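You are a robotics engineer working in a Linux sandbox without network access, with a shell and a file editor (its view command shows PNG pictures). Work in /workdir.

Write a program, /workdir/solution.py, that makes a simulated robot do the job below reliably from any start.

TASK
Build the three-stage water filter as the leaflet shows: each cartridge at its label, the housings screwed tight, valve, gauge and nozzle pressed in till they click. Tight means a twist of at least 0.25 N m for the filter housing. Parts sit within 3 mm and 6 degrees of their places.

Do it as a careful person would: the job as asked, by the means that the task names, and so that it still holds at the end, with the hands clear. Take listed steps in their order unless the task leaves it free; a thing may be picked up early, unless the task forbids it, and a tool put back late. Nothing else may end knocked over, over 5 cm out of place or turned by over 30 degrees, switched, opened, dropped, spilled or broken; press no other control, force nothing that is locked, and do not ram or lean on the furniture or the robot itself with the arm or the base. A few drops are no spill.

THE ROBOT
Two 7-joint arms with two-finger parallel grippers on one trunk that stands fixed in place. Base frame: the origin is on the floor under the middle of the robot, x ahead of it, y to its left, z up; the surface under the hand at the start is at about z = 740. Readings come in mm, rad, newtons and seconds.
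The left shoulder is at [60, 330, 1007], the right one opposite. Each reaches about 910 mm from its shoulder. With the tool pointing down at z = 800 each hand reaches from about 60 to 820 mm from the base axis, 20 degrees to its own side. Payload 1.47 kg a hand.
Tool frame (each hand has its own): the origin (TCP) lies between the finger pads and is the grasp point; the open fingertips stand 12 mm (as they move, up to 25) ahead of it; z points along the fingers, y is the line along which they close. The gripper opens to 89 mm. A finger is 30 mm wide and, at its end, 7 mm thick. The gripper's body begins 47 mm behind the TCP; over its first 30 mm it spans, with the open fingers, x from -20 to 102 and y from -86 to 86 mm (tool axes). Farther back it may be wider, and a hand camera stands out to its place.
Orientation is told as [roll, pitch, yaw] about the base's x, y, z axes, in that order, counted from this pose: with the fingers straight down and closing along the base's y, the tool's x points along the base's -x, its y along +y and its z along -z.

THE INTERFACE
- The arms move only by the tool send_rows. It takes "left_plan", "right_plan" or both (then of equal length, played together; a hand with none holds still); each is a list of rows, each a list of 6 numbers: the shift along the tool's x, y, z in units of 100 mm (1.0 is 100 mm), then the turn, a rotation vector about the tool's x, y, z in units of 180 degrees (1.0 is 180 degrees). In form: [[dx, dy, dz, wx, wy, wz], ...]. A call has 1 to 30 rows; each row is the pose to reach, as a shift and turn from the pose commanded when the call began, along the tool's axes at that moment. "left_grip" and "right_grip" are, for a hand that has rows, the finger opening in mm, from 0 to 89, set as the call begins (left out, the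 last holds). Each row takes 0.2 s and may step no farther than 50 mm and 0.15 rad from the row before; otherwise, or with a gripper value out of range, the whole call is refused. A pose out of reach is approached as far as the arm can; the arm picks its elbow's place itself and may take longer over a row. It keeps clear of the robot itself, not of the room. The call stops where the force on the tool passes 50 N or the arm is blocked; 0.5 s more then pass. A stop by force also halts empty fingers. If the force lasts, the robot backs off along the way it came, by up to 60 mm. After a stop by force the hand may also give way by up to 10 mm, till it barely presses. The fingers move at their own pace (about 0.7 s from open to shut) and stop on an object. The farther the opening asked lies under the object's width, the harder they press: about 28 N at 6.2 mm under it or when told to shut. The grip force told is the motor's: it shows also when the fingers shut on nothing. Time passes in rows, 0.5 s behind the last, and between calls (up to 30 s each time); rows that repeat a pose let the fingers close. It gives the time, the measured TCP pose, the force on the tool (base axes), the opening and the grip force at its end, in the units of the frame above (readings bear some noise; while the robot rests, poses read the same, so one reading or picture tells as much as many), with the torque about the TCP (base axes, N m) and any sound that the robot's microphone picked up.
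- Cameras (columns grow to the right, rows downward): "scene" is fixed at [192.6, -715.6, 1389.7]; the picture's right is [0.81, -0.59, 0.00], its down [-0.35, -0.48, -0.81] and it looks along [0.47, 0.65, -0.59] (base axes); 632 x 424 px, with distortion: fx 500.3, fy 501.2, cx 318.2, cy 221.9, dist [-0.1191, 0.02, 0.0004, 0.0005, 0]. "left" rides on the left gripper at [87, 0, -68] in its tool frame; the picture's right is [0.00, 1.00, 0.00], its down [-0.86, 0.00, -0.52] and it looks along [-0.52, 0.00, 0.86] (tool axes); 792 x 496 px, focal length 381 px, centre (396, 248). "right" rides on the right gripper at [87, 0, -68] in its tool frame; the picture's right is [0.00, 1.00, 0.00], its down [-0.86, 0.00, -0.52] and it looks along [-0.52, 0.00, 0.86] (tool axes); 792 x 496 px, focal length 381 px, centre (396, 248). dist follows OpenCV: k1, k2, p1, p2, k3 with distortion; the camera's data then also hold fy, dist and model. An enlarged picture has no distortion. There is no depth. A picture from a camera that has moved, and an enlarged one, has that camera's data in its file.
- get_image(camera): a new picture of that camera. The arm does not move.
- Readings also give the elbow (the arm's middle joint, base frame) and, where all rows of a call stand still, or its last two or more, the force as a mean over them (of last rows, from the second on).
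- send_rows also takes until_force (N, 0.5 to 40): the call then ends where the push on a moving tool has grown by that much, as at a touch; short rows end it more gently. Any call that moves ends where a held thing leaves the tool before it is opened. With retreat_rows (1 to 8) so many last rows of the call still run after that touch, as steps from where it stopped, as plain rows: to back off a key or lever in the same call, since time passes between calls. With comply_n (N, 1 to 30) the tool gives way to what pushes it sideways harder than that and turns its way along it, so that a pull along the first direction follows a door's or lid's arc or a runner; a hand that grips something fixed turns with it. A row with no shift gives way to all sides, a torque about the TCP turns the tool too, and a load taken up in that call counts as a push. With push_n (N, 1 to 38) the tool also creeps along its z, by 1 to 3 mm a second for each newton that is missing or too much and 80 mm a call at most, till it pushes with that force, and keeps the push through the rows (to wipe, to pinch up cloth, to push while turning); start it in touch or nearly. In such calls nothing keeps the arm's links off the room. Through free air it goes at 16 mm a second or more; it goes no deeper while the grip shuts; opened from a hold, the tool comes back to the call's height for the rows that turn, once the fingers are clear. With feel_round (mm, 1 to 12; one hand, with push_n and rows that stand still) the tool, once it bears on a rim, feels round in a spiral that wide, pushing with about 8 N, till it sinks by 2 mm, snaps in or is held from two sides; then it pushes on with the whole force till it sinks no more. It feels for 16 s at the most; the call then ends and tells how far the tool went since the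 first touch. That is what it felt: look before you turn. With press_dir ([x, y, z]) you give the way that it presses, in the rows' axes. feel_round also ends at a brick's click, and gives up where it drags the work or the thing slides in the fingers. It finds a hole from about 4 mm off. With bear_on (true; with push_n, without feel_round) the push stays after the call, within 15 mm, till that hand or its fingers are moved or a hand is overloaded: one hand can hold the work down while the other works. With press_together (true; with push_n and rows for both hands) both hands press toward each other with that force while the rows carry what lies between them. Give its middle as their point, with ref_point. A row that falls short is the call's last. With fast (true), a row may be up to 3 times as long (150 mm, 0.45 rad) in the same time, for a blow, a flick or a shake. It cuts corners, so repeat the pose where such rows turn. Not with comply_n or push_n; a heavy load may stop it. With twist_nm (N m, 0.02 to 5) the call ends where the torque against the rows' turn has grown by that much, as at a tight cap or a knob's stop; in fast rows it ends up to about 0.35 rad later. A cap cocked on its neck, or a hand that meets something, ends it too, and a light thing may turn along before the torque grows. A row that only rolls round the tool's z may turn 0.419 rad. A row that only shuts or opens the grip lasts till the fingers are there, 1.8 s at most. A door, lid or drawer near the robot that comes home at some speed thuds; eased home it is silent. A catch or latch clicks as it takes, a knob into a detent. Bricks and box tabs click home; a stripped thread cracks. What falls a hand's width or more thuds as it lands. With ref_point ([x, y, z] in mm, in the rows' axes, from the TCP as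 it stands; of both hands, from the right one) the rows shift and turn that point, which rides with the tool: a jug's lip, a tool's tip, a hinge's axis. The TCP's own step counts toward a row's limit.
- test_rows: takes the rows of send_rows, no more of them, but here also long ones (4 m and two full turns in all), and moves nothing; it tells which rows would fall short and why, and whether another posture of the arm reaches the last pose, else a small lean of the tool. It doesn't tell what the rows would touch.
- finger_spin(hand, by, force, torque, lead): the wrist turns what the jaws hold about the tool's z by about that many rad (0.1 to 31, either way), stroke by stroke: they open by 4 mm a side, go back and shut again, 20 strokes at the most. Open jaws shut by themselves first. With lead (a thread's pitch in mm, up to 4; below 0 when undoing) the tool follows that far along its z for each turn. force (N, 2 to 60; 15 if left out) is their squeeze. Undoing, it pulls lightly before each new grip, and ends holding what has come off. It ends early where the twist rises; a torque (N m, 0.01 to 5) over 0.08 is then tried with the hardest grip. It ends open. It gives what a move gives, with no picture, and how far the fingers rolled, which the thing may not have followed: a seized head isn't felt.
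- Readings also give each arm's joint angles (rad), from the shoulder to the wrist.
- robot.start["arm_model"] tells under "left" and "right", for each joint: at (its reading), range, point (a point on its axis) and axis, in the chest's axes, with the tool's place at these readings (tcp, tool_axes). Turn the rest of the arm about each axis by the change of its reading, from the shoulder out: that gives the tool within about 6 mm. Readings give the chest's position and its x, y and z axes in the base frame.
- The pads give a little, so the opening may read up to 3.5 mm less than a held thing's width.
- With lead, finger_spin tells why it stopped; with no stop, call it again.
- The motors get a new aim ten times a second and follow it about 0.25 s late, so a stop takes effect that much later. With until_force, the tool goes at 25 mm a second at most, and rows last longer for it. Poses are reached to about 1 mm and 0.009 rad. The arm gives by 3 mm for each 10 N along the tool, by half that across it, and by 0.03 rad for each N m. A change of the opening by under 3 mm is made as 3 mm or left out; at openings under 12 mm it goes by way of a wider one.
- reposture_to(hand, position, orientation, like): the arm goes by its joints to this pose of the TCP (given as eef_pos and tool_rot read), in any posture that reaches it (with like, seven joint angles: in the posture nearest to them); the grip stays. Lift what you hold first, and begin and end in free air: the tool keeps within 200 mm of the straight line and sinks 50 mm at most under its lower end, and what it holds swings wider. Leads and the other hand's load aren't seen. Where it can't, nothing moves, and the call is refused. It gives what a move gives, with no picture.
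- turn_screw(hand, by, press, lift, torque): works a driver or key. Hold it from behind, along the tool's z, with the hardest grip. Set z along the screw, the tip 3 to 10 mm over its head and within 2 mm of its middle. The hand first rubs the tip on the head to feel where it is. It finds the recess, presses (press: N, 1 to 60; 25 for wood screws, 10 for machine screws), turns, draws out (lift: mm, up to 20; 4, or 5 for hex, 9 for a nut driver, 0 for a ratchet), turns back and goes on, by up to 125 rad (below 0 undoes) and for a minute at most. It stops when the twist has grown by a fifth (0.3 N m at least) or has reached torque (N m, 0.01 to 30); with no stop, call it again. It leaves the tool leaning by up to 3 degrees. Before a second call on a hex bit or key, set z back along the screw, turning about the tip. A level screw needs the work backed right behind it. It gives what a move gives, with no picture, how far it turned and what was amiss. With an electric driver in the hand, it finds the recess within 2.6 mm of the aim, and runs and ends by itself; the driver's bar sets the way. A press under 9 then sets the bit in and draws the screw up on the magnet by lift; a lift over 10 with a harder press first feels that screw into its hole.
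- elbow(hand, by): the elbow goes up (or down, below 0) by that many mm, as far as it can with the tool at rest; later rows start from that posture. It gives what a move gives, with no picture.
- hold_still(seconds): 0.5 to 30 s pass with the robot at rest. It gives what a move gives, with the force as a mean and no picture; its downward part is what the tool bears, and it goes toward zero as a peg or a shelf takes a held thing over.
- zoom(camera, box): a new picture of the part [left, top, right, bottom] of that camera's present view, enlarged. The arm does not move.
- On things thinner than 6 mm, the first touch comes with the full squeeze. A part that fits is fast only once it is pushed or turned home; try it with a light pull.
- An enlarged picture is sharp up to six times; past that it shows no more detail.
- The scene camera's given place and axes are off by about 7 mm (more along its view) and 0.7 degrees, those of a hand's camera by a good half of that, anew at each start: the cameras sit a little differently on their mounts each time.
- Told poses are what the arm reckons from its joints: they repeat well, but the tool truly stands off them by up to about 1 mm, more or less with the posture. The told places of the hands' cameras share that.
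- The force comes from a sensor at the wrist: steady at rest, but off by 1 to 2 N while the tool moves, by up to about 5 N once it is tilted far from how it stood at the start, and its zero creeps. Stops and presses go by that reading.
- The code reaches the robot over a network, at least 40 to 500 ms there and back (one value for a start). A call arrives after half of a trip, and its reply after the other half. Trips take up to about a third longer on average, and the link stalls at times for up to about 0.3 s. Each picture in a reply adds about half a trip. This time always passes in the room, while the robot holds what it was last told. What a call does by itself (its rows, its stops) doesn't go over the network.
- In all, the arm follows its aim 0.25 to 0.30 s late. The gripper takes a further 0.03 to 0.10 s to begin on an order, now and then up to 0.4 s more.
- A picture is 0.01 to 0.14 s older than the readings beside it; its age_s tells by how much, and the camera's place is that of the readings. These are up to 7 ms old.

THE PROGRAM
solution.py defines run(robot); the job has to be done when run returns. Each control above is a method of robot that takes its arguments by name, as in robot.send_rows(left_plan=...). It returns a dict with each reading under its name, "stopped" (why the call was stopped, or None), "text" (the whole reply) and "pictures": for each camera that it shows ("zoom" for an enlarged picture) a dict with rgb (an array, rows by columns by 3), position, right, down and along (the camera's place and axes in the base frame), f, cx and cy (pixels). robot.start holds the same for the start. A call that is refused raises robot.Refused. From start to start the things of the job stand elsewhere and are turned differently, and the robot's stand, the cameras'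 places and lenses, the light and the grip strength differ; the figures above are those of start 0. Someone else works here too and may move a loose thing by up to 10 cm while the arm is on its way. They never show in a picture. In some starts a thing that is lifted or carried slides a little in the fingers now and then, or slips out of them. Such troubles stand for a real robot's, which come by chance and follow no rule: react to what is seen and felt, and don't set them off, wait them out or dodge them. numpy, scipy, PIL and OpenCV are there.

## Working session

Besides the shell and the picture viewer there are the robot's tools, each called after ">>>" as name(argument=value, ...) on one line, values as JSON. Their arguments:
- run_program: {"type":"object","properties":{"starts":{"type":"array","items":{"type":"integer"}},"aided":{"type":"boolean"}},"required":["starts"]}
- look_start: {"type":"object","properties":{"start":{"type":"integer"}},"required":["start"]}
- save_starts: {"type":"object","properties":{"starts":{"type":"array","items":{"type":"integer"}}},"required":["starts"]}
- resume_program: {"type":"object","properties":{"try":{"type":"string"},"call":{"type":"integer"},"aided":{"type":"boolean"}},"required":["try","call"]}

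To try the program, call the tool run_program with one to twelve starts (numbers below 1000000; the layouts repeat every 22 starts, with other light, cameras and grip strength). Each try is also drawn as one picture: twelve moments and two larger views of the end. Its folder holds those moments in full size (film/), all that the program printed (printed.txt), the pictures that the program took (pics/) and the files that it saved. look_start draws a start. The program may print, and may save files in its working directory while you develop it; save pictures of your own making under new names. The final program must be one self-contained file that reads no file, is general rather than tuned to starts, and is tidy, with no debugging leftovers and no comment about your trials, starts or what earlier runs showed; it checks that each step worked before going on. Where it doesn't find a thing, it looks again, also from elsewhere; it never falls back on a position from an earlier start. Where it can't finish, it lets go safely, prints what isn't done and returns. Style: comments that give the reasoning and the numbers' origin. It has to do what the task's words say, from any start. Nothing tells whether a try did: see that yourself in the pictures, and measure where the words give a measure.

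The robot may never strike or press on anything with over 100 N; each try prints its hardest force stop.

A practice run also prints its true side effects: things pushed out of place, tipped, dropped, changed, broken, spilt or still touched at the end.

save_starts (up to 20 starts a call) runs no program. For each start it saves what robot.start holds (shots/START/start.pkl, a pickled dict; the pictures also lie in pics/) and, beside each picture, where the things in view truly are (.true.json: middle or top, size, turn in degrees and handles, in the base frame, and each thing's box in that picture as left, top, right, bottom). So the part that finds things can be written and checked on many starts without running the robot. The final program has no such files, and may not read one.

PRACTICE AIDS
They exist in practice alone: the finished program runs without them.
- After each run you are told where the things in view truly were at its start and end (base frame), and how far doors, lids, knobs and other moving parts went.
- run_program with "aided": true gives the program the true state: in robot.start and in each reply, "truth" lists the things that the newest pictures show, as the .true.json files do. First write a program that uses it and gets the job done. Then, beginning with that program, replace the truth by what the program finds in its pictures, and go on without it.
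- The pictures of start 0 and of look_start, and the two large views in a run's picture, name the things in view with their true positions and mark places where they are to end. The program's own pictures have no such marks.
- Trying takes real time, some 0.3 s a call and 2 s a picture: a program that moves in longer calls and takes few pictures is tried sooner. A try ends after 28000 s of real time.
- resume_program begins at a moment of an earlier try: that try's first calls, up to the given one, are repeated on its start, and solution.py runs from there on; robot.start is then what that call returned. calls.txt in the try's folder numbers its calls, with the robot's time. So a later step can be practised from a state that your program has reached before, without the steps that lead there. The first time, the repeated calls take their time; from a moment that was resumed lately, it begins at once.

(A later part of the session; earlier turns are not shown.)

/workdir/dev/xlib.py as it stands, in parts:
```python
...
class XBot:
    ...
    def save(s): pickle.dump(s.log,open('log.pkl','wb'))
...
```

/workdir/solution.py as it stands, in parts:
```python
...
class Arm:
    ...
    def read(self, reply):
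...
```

```bash
cd /workdir; ls runs/079_start7023 runs/079_start7023/film runs/079_start7020 runs/079_start7020/film; cat runs/079_start7023/printed.txt | tail -40; echo ------; cat runs/079_start7020/printed.txt | tail -30
```

```text
runs/079_start7020:
calls.txt
film
film.png
pics
printed.txt
solution.py

runs/079_start7020/film:
00_0s.png
01_36s.png
02_118s.png
03_172s.png
04_277s.png
05_402s.png
06_627s.png
07_867s.png
08_1110s.png
09_1369s.png
10_1689s.png
11_1918s.png

runs/079_start7023:
calls.txt
film
film.png
pics
printed.txt
solution.py

runs/079_start7023/film:
00_0s.png
01_50s.png
02_114s.png
03_186s.png
04_307s.png
05_424s.png
06_677s.png
07_887s.png
08_1180s.png
09_1486s.png
10_1737s.png
11_2067s.png
Trying again, as the fingers did not close on the seal ring.
Trying again, as the seal ring left the fingers.
Trying again, as the carbon cartridge left the fingers.
Trying again, as the outlet nozzle hangs askew.
------
Trying again, as the outlet nozzle seems not to be where it was.
Trying again, as the filter housing seems not to be where it was.
Trying again, as the filter housing seems not to be where it was.
```

View /workdir/runs/079_start7023/film.png

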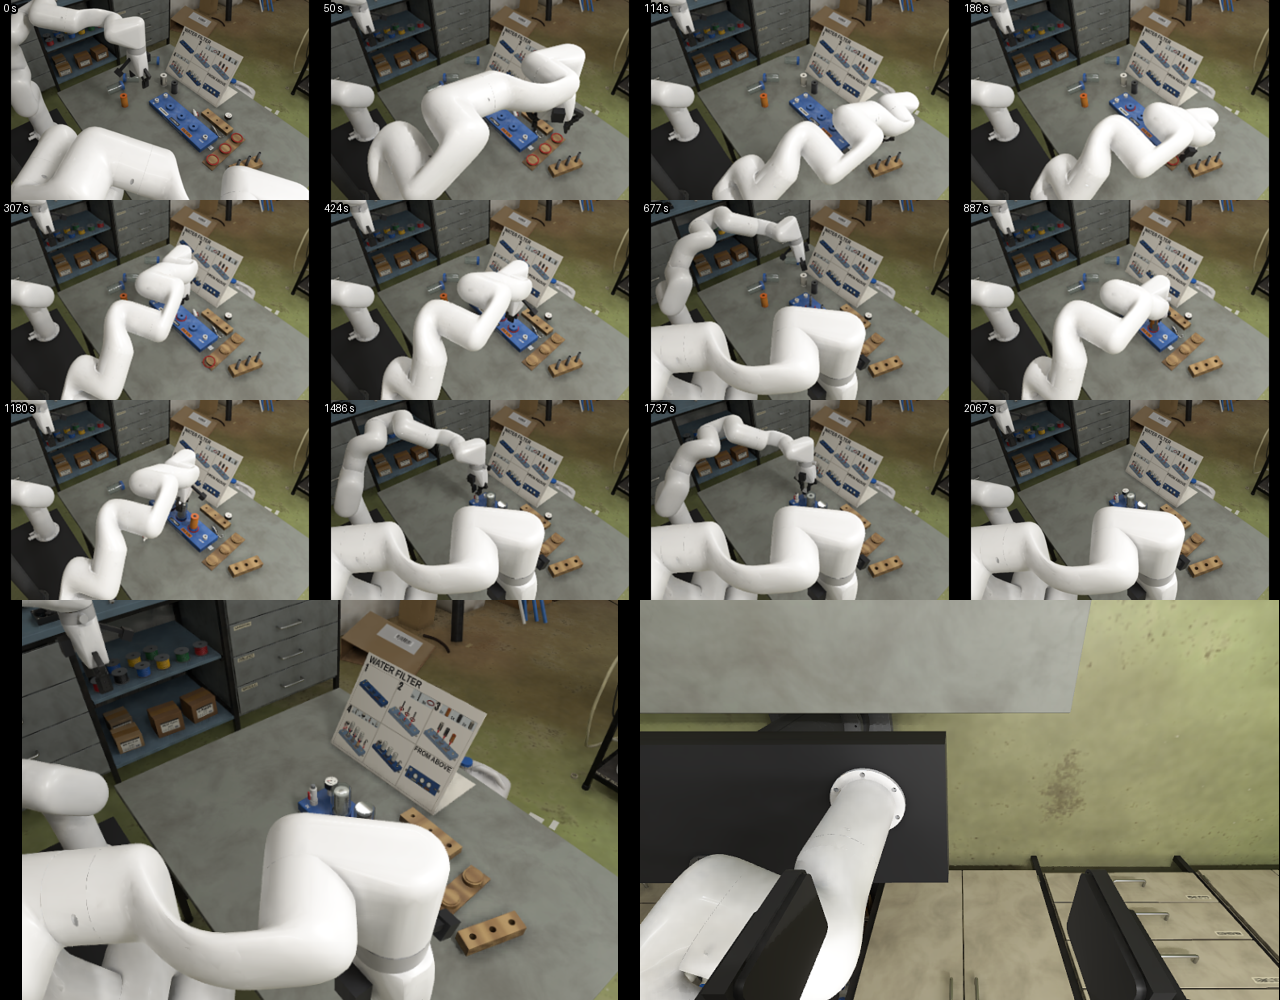

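View /workdir/runs/079_start7020/film.png

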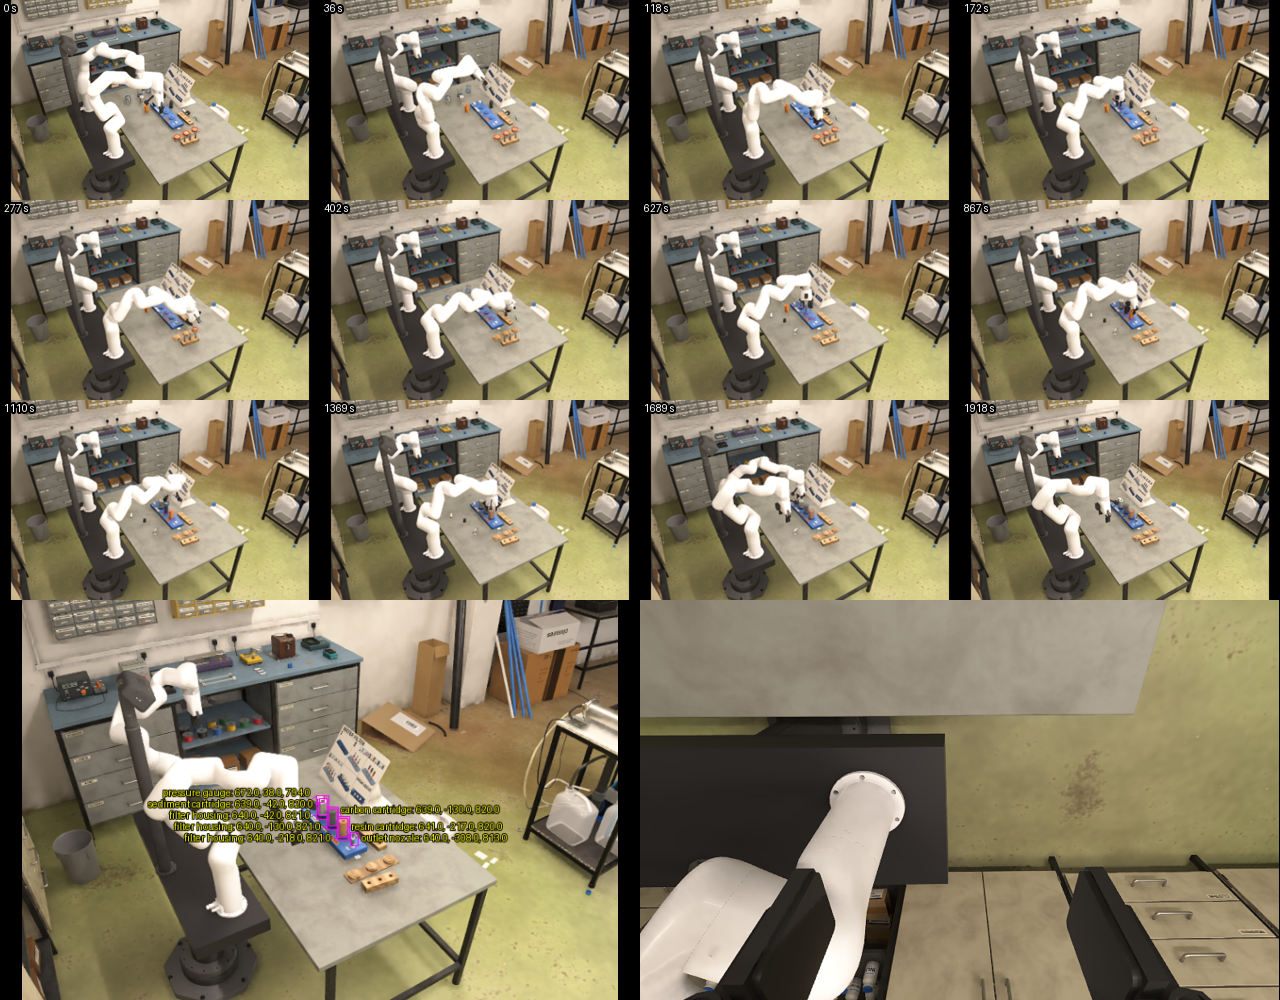

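```bash
cd /workdir; tail -30 runs/079_start7023/calls.txt; ls runs/079_start7023/pics | grep png | sort -n | tail -20; echo; tail -30 runs/079_start7020/calls.txt; ls runs/079_start7020/pics | grep png | sort -n | tail -20; cat dev/pics.py
```

```text
938 2032.6 s send_rows
939 2033.4 s send_rows
940 2034.2 s send_rows
941 2035.1 s send_rows
942 2035.9 s send_rows
943 2036.7 s send_rows
944 2037.5 s send_rows
945 2038.3 s send_rows
946 2039.1 s send_rows
947 2039.9 s send_rows
948 2040.9 s send_rows
949 2042.9 s send_rows
950 2043.9 s send_rows
951 2045.1 s send_rows
952 2045.2 s get_image
953 2047.0 s reposture_to
954 2048.6 s reposture_to
955 2049.4 s send_rows
956 2049.5 s get_image
957 2051.3 s reposture_to
958 2053.2 s reposture_to
959 2054.0 s send_rows
960 2054.0 s get_image
961 2059.1 s reposture_to
962 2059.9 s send_rows
963 2060.0 s get_image
964 2060.8 s send_rows
965 2061.8 s send_rows
966 2064.4 s reposture_to
967 2066.8 s reposture_to
908_right.png
915_right.png
918_right.png
922_right.png
925_right.png
929_right.png
938_right.png
942_right.png
956_right.png
960_right.png
964_right.png
967_right.png
982_right.png
986_right.png
990_right.png
993_right.png
1015_right.png
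1019_right.png
1023_right.png
1026_right.png

856 1881.0 s send_rows
857 1881.8 s send_rows
858 1882.7 s send_rows
859 1883.6 s send_rows
860 1884.5 s send_rows
861 1885.4 s send_rows
862 1886.3 s send_rows
863 1887.2 s send_rows
864 1888.1 s send_rows
865 1889.0 s send_rows
866 1890.1 s send_rows
867 1892.2 s send_rows
868 1895.1 s reposture_to
869 1897.9 s reposture_to
870 1898.8 s send_rows
871 1900.2 s send_rows
872 1900.4 s get_image
873 1903.0 s reposture_to
874 1903.9 s send_rows
875 1904.1 s get_image
876 1906.9 s reposture_to
877 1907.8 s send_rows
878 1908.0 s get_image
879 1911.4 s reposture_to
880 1912.3 s send_rows
881 1912.5 s get_image
882 1913.5 s send_rows
883 1914.4 s send_rows
884 1916.1 s reposture_to
885 1917.9 s reposture_to
820_left.png
824_left.png
828_left.png
831_left.png
837_left.png
846_right.png
857_right.png
862_right.png
874_right.png
877_right.png
880_right.png
883_right.png
898_right.png
901_right.png
904_right.png
907_right.png
934_right.png
937_right.png
940_right.png
943_right.png
import json,glob,os,sys,numpy as np
r=glob.glob(f'/workdir/runs/{sys.argv[1]}*')[0]; lo,hi=int(sys.argv[2]),int(sys.argv[3])
calls=[l.split() for l in open(r+'/calls.txt')]
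im=[c for c in calls if c[-1]=='get_image']
fs=sorted(glob.glob(r+'/pics/*.json'),key=lambda f:int(os.path.basename(f).split('_')[0]))
fs=fs[len(fs)-len(im):]
for c,f in zip(im,fs):
    j=json.load(open(f)); p=np.array(j['position']); a=np.array(j['along']); t=(p[2]-740)/-a[2]
    if lo<=int(c[0])<=hi: print(c[0],c[1],os.path.basename(f)[:-5],p.round(),'d',round(t),(p+t*a)[:2].round())
```

```bash
cd /workdir; python3 - <<'E'
from PIL import Image
for r,ns,o in (('079_start7023',['1015_right','1019_right','1023_right','1026_right'],'a'),('079_start7020',['934_right','937_right','940_right','943_right'],'b')):
    ims=[Image.open(f'runs/{r}/pics/{n}.png').convert('RGB') for n in ns]
    w,h=ims[0].size
    m=Image.new('RGB',(2*w,2*h))
    for i,im in enumerate(ims): m.paste(im,((i%2)*w,(i//2)*h))
    m.save(f'/tmp/end_{o}.png')
E
```

```text
(no output)
```

View /tmp/end_a.png

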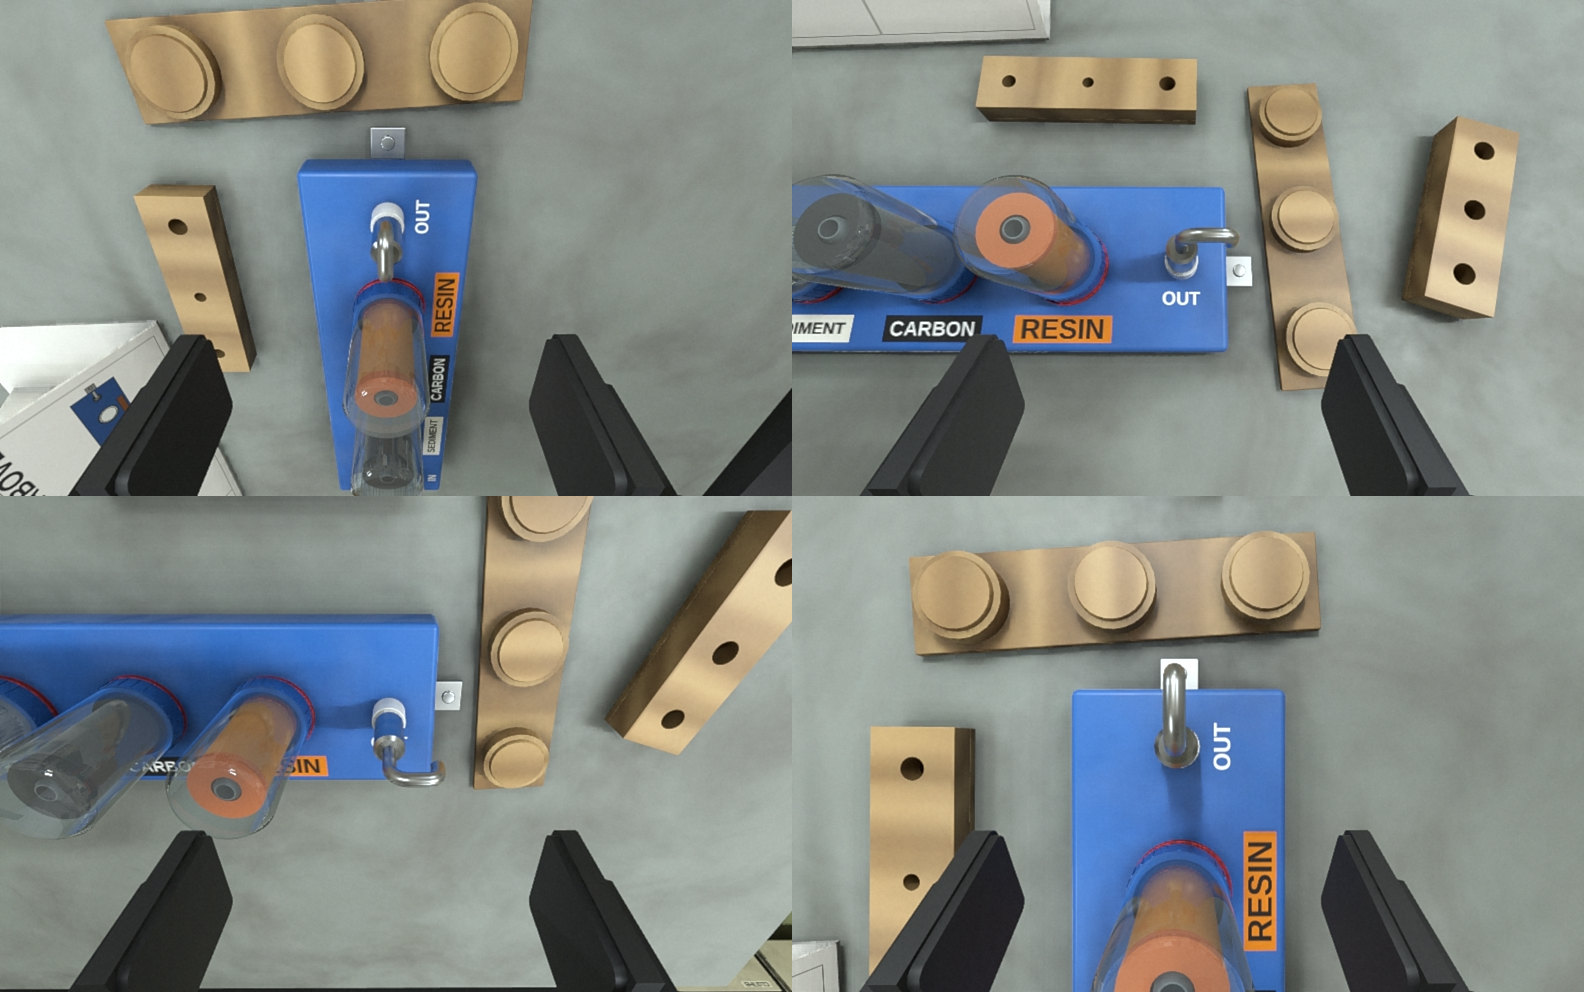

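View /tmp/end_b.png

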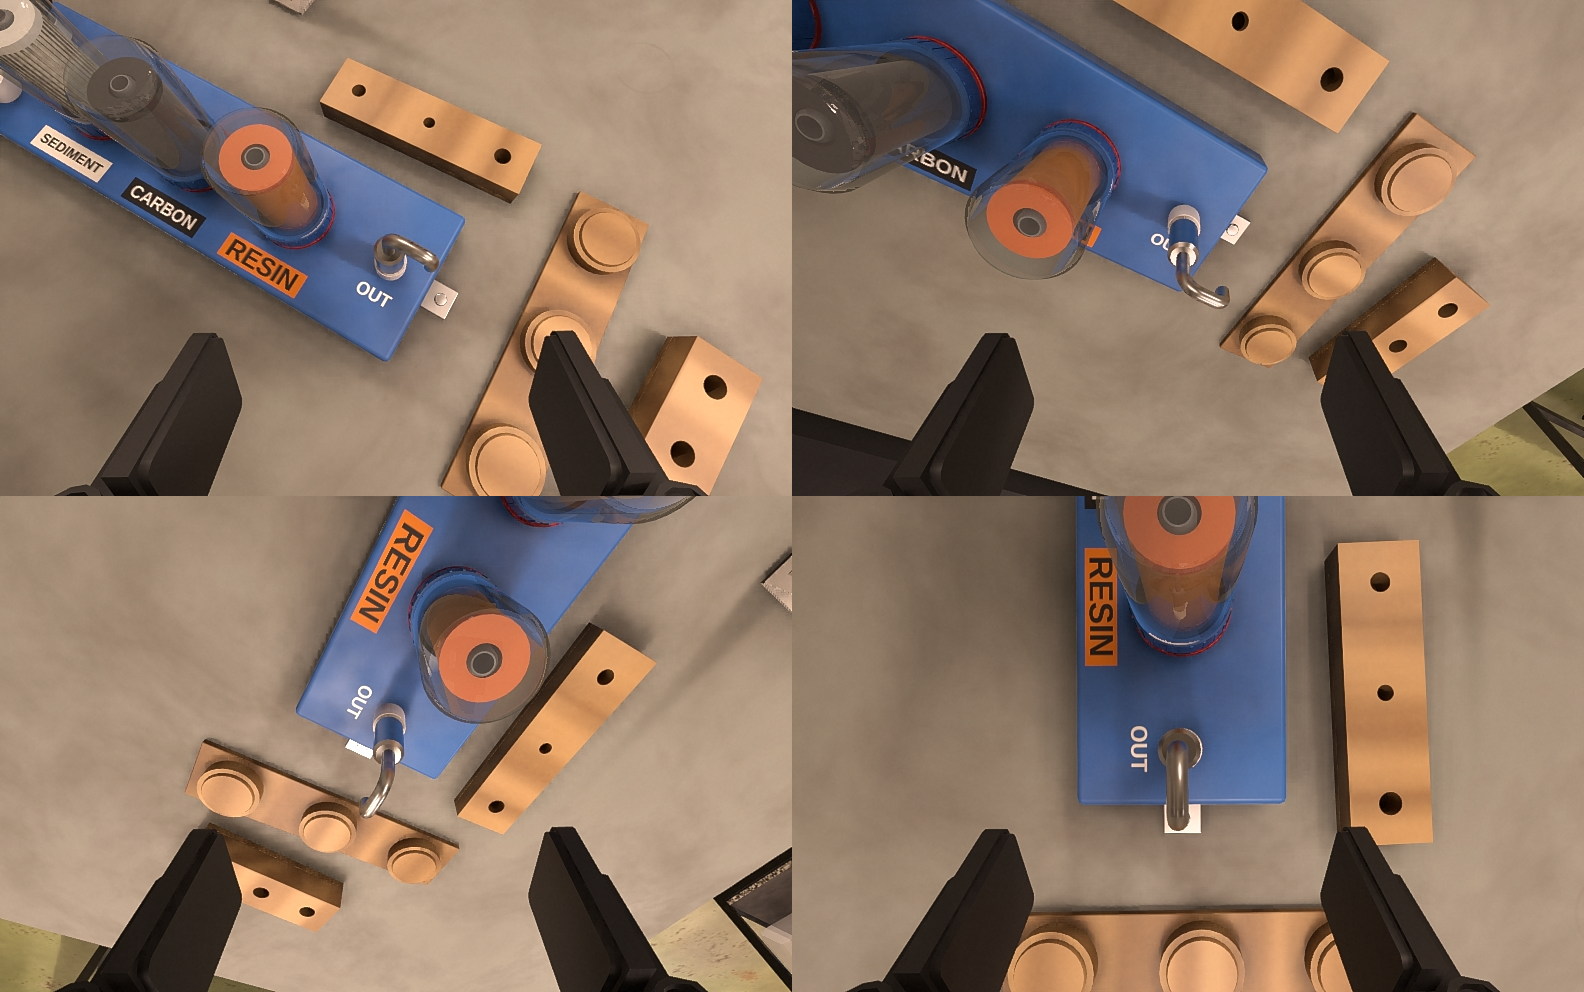

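```bash
cd /workdir; python3 dev/pics.py 079_start7023 740 967; echo; python3 dev/pics.py 079_start7020 700 885
```

```text
740 1701.9 799_left [672. 138. 985.] d 245 [672. 137.]
770 1749.2 830_left [ 671.   18. 1012.] d 318 [672. 182.]
773 1754.1 833_left [ 616.  138. 1038.] d 307 [690. 138.]
776 1757.6 836_left [ 790.  138. 1012.] d 317 [628. 137.]
779 1762.0 839_left [671. 138. 985.] d 245 [671. 138.]
787 1776.8 847_right [ 736. -158.  947.] d 210 [ 747. -126.]
797 1796.2 857_right [ 698. -313.  812.] d 463 [489.  94.]
809 1822.5 869_right [ 696. -312.  813.] d 475 [482. 106.]
818 1841.8 879_right [ 695. -312.  784.] d 326 [552. -22.]
833 1860.3 894_right [ 522. -244.  793.] d 2732 [3074.  729.]
847 1889.3 908_right [388.  14. 952.] d 213 [385. -10.]
854 1900.0 915_right [ 619. -393. 1048.] d 360 [ 619. -206.]
857 1903.1 918_right [ 533. -206. 1090.] d 360 [ 620. -207.]
861 1907.7 922_right [ 805. -206. 1048.] d 360 [ 620. -207.]
864 1911.1 925_right [ 618.  -20. 1048.] d 360 [ 620. -206.]
868 1919.3 929_right [413.  -4. 948.] d 211 [380.  -5.]
876 1938.0 938_right [ 698. -313.  828.] d 562 [445. 181.]
880 1948.7 942_right [ 698. -313.  799.] d 382 [526.  23.]
894 1966.5 956_right [ 639. -319. 1012.] d 318 [ 639. -154.]
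898 1970.9 960_right [ 584. -199. 1039.] d 308 [ 659. -199.]
902 1975.2 964_right [ 758. -199. 1012.] d 317 [ 595. -200.]
905 1981.0 967_right [ 639. -199.  985.] d 245 [ 639. -199.]
920 2006.9 982_right [ 639. -319. 1012.] d 318 [ 639. -154.]
924 2011.3 986_right [ 584. -200. 1038.] d 307 [ 658. -199.]
928 2015.7 990_right [ 759. -199. 1012.] d 317 [ 595. -200.]
931 2021.6 993_right [ 639. -200.  985.] d 245 [ 639. -198.]
952 2045.2 1015_right [ 639. -319. 1011.] d 318 [ 639. -154.]
956 2049.5 1019_right [ 584. -199. 1039.] d 308 [ 658. -198.]
960 2054.0 1023_right [ 758. -199. 1012.] d 318 [ 594. -199.]
963 2060.0 1026_right [ 639. -199.  985.] d 245 [ 639. -199.]

702 1630.8 761_left [ 732.  141. 1012.] d 317 [650.   1.]
705 1634.3 764_left [672.  38. 986.] d 246 [673.  38.]
719 1657.8 778_left [ 613.  -65. 1012.] d 318 [696.  77.]
723 1664.5 782_left [ 617.   38. 1039.] d 308 [690.  39.]
727 1669.0 786_left [ 732.  142. 1012.] d 318 [648.   0.]
730 1672.4 789_left [673.  39. 985.] d 245 [672.  39.]
760 1722.8 820_left [ 612.  -64. 1012.] d 318 [696.  78.]
764 1729.4 824_left [ 617.   38. 1038.] d 307 [690.  39.]
768 1733.9 828_left [ 732.  142. 1012.] d 317 [650.   1.]
771 1737.2 831_left [672.  39. 986.] d 246 [673.  39.]
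777 1747.1 837_left [ 488. -256.  943.] d 203 [ 485. -257.]
786 1763.5 846_right [ 449. -268.  949.] d 221 [ 513. -236.]
796 1784.5 857_right [ 696. -414.  847.] d 333 [ 556. -132.]
801 1795.9 862_right [ 697. -414.  820.] d 250 [ 591. -202.]
813 1813.2 874_right [ 591. -325. 1038.] d 307 [ 655. -288.]
816 1816.9 877_right [ 742. -238. 1012.] d 318 [ 598. -320.]
819 1820.8 880_right [ 579. -195. 1012.] d 317 [ 660. -337.]
822 1825.4 883_right [ 638. -298.  986.] d 246 [ 638. -298.]
837 1851.0 898_right [ 591. -326. 1039.] d 308 [ 655. -289.]
840 1854.6 901_right [ 741. -238. 1012.] d 318 [ 599. -320.]
843 1858.5 904_right [ 578. -195. 1013.] d 318 [ 661. -337.]
846 1863.3 907_right [ 638. -298.  986.] d 246 [ 639. -299.]
872 1900.4 934_right [ 590. -325. 1038.] d 307 [ 655. -289.]
875 1904.1 937_right [ 742. -238. 1013.] d 318 [ 599. -319.]
878 1908.0 940_right [ 579. -195. 1012.] d 317 [ 661. -336.]
881 1912.5 943_right [ 639. -298.  985.] d 245 [ 639. -298.]
```

```bash
cd /workdir; python3 - <<'E'
from PIL import Image
for r,ns,o in (('079_start7023',['830_left','833_left','836_left','839_left'],'a'),('079_start7020',['820_left','824_left','828_left','831_left'],'b')):
    ims=[Image.open(f'runs/{r}/pics/{n}.png').convert('RGB') for n in ns]
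    w,h=ims[0].size
    m=Image.new('RGB',(2*w,2*h))
    for i,im in enumerate(ims): m.paste(im,((i%2)*w,(i//2)*h))
    m.save(f'/tmp/in_{o}.png')
E
```

```text
(no output)
```

View /tmp/in_a.png

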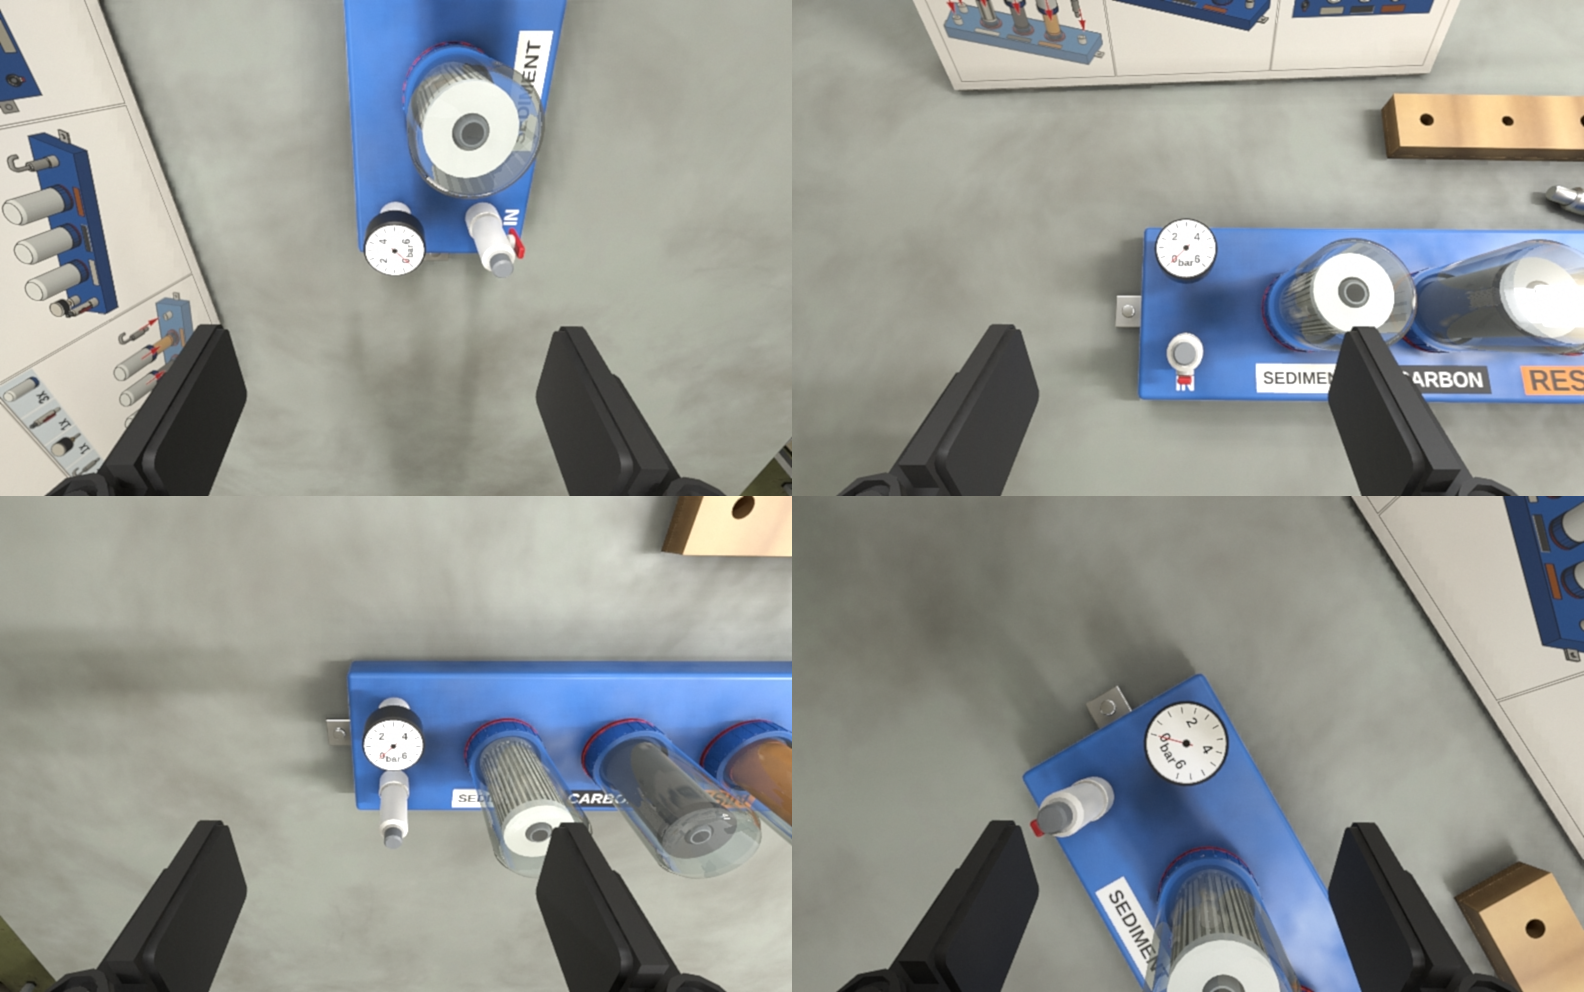

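View /tmp/in_b.png

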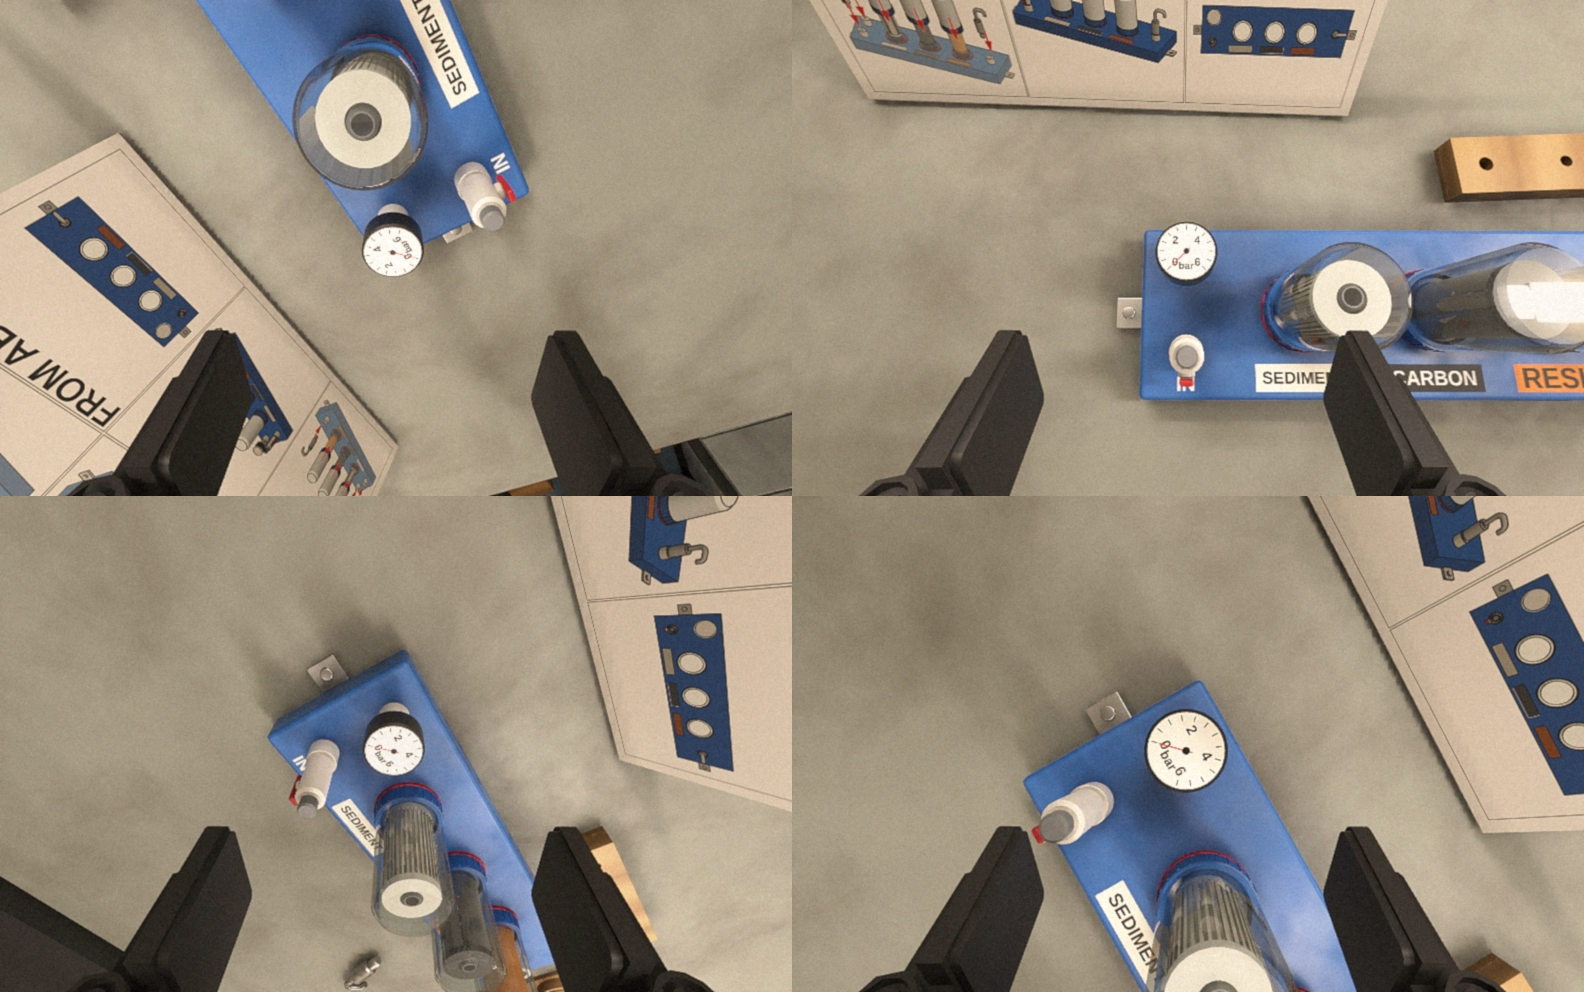

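```bash
cd /workdir; md5sum solution.py runs/078_*/solution.py runs/079_*/solution.py | awk '{print $1}' | sort | uniq -c; python3 -c "import ast;ast.parse(open('solution.py').read());print('parses')"; grep -nE "^import|^from|open\(|truth|pickle|imwrite|\.save\(" solution.py; for d in runs/078_* runs/079_*; do echo "== $d"; cat $d/printed.txt; done; python3 - <<'E'
from PIL import Image
import glob
r=glob.glob('/workdir/runs/078_start7038')[0]
ims=[Image.open(f'{r}/pics/{n}.png').convert('RGB') for n in ('195_right','206_right')]
w,h=ims[0].size
m=Image.new('RGB',(2*w,h))
for i,im in enumerate(ims): m.paste(im,(i*w,0))
m.save('/tmp/k.png')
E
```

```text
     23 3a2535cc2cf8cf9eda1190b70164d0fe
parses
10:import collections
11:import contextlib
12:import functools
13:import heapq
14:import itertools
15:import math
16:import re
17:import warnings
19:import cv2
20:import numpy as np
21:from scipy.ndimage import grey_dilation
22:from scipy.spatial.transform import Rotation
== runs/078_start7029
== runs/078_start7030
Trying again, as the outlet nozzle seems not to be where it was.
Trying again, as the resin cartridge left the fingers.
== runs/078_start7031
Trying again, as the outlet nozzle seems not to be where it was.
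Trying again, as the outlet nozzle has rolled away.
Trying again, as the sediment cartridge seems not to be where it was.
== runs/078_start7032
== runs/078_start7033
Trying again, as the core tube seems not to be where it was.
Trying again, as the fingers did not close on the seal ring.
Trying again, as the fingers did not close on the resin cartridge.
Trying again, as the filter housing seems not to be where it was.
== runs/078_start7034
== runs/078_start7035
Trying again, as the fingers did not close on the seal ring.
Trying again, as the filter housing left the fingers.
Trying again, as the outlet nozzle left the fingers.
== runs/078_start7036
Trying again, as the outlet nozzle seems not to be where it was.
Trying again, as the inlet valve left the fingers.
Trying again, as the filter housing seems not to be where it was.
Trying again, as the filter housing left the fingers.
Trying again, as the right arm falls short of its goal.
== runs/078_start7037
Trying again, as the fingers did not close on the seal ring.
== runs/078_start7038
Trying again, as the fingers did not close on the seal ring.
Trying again, as the right hand has met something.
Trying again, as the fingers did not close on the seal ring.
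Trying again, as the outlet nozzle is held so that it can't be set down.
Trying again, as the outlet nozzle left the fingers.
== runs/078_start7039
== runs/079_start7018
Trying again, as the resin cartridge left the fingers.
== runs/079_start7019
Trying again, as the seal ring seems not to be where it was.
== runs/079_start7020
Trying again, as the outlet nozzle seems not to be where it was.
Trying again, as the filter housing seems not to be where it was.
Trying again, as the filter housing seems not to be where it was.
== runs/079_start7021
Trying again, as the sediment cartridge seems not to be where it was.
Trying again, as the filter housing left the fingers.
Trying again, as the fingers met something on their way.
Trying again, as the outlet nozzle seems not to be where it was.
Trying again, as the fingers did not close on the outlet nozzle.
== runs/079_start7022
Trying again, as the outlet nozzle left the fingers.
Trying again, as the sediment cartridge left the fingers.
Trying again, as the sediment cartridge left the fingers.
Trying again, as the sediment cartridge does not go into its place.
Trying again, as the resin cartridge hangs askew.
Trying again, as the resin cartridge left the fingers.
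Trying again, as the inlet valve left the fingers.
== runs/079_start7023
Trying again, as the fingers did not close on the seal ring.
Trying again, as the seal ring left the fingers.
Trying again, as the carbon cartridge left the fingers.
Trying again, as the outlet nozzle hangs askew.
== runs/079_start7024
== runs/079_start7025
Trying again, as the filter housing left the fingers.
Trying again, as the outlet nozzle left the fingers.
== runs/079_start7026
Trying again, as the fingers did not close on the seal ring.
Trying again, as the left arm falls short of its goal.
Trying again, as the leaflet seems not to be where it was.
== runs/079_start7027
Trying again, as the fingers did not close on the seal ring.
Trying again, as the filter housing seems not to be where it was.
== runs/079_start7028
Trying again, as the pressure gauge seems not to be where it was.
Trying again, as the outlet nozzle left the fingers.
```

View /tmp/k.png

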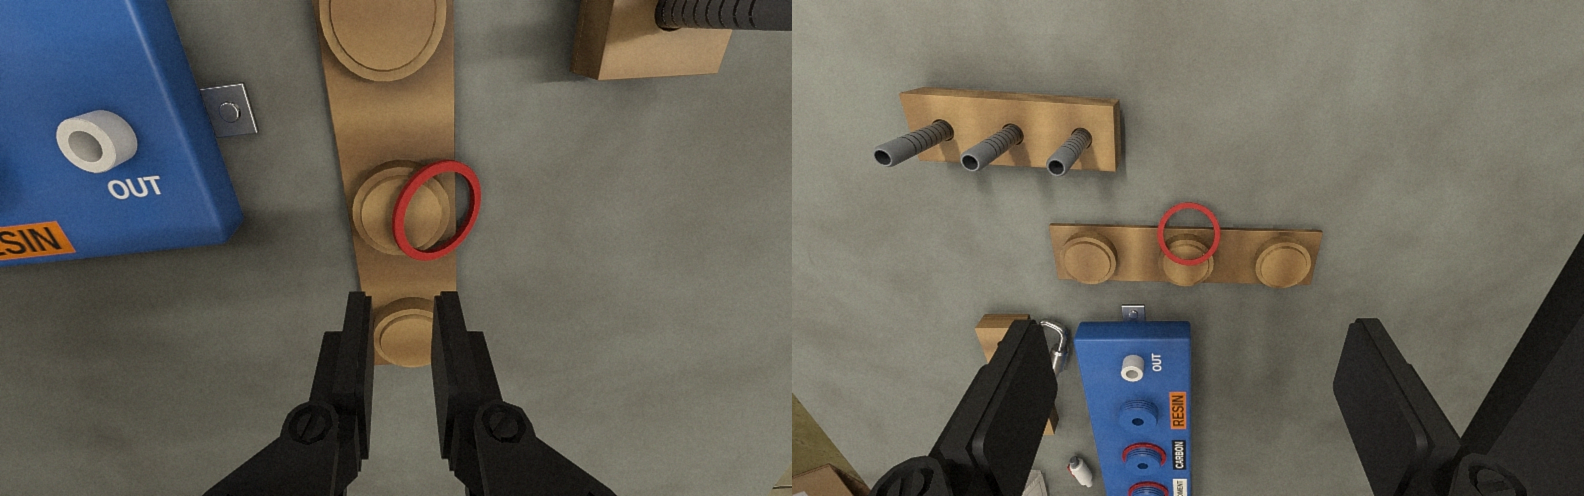

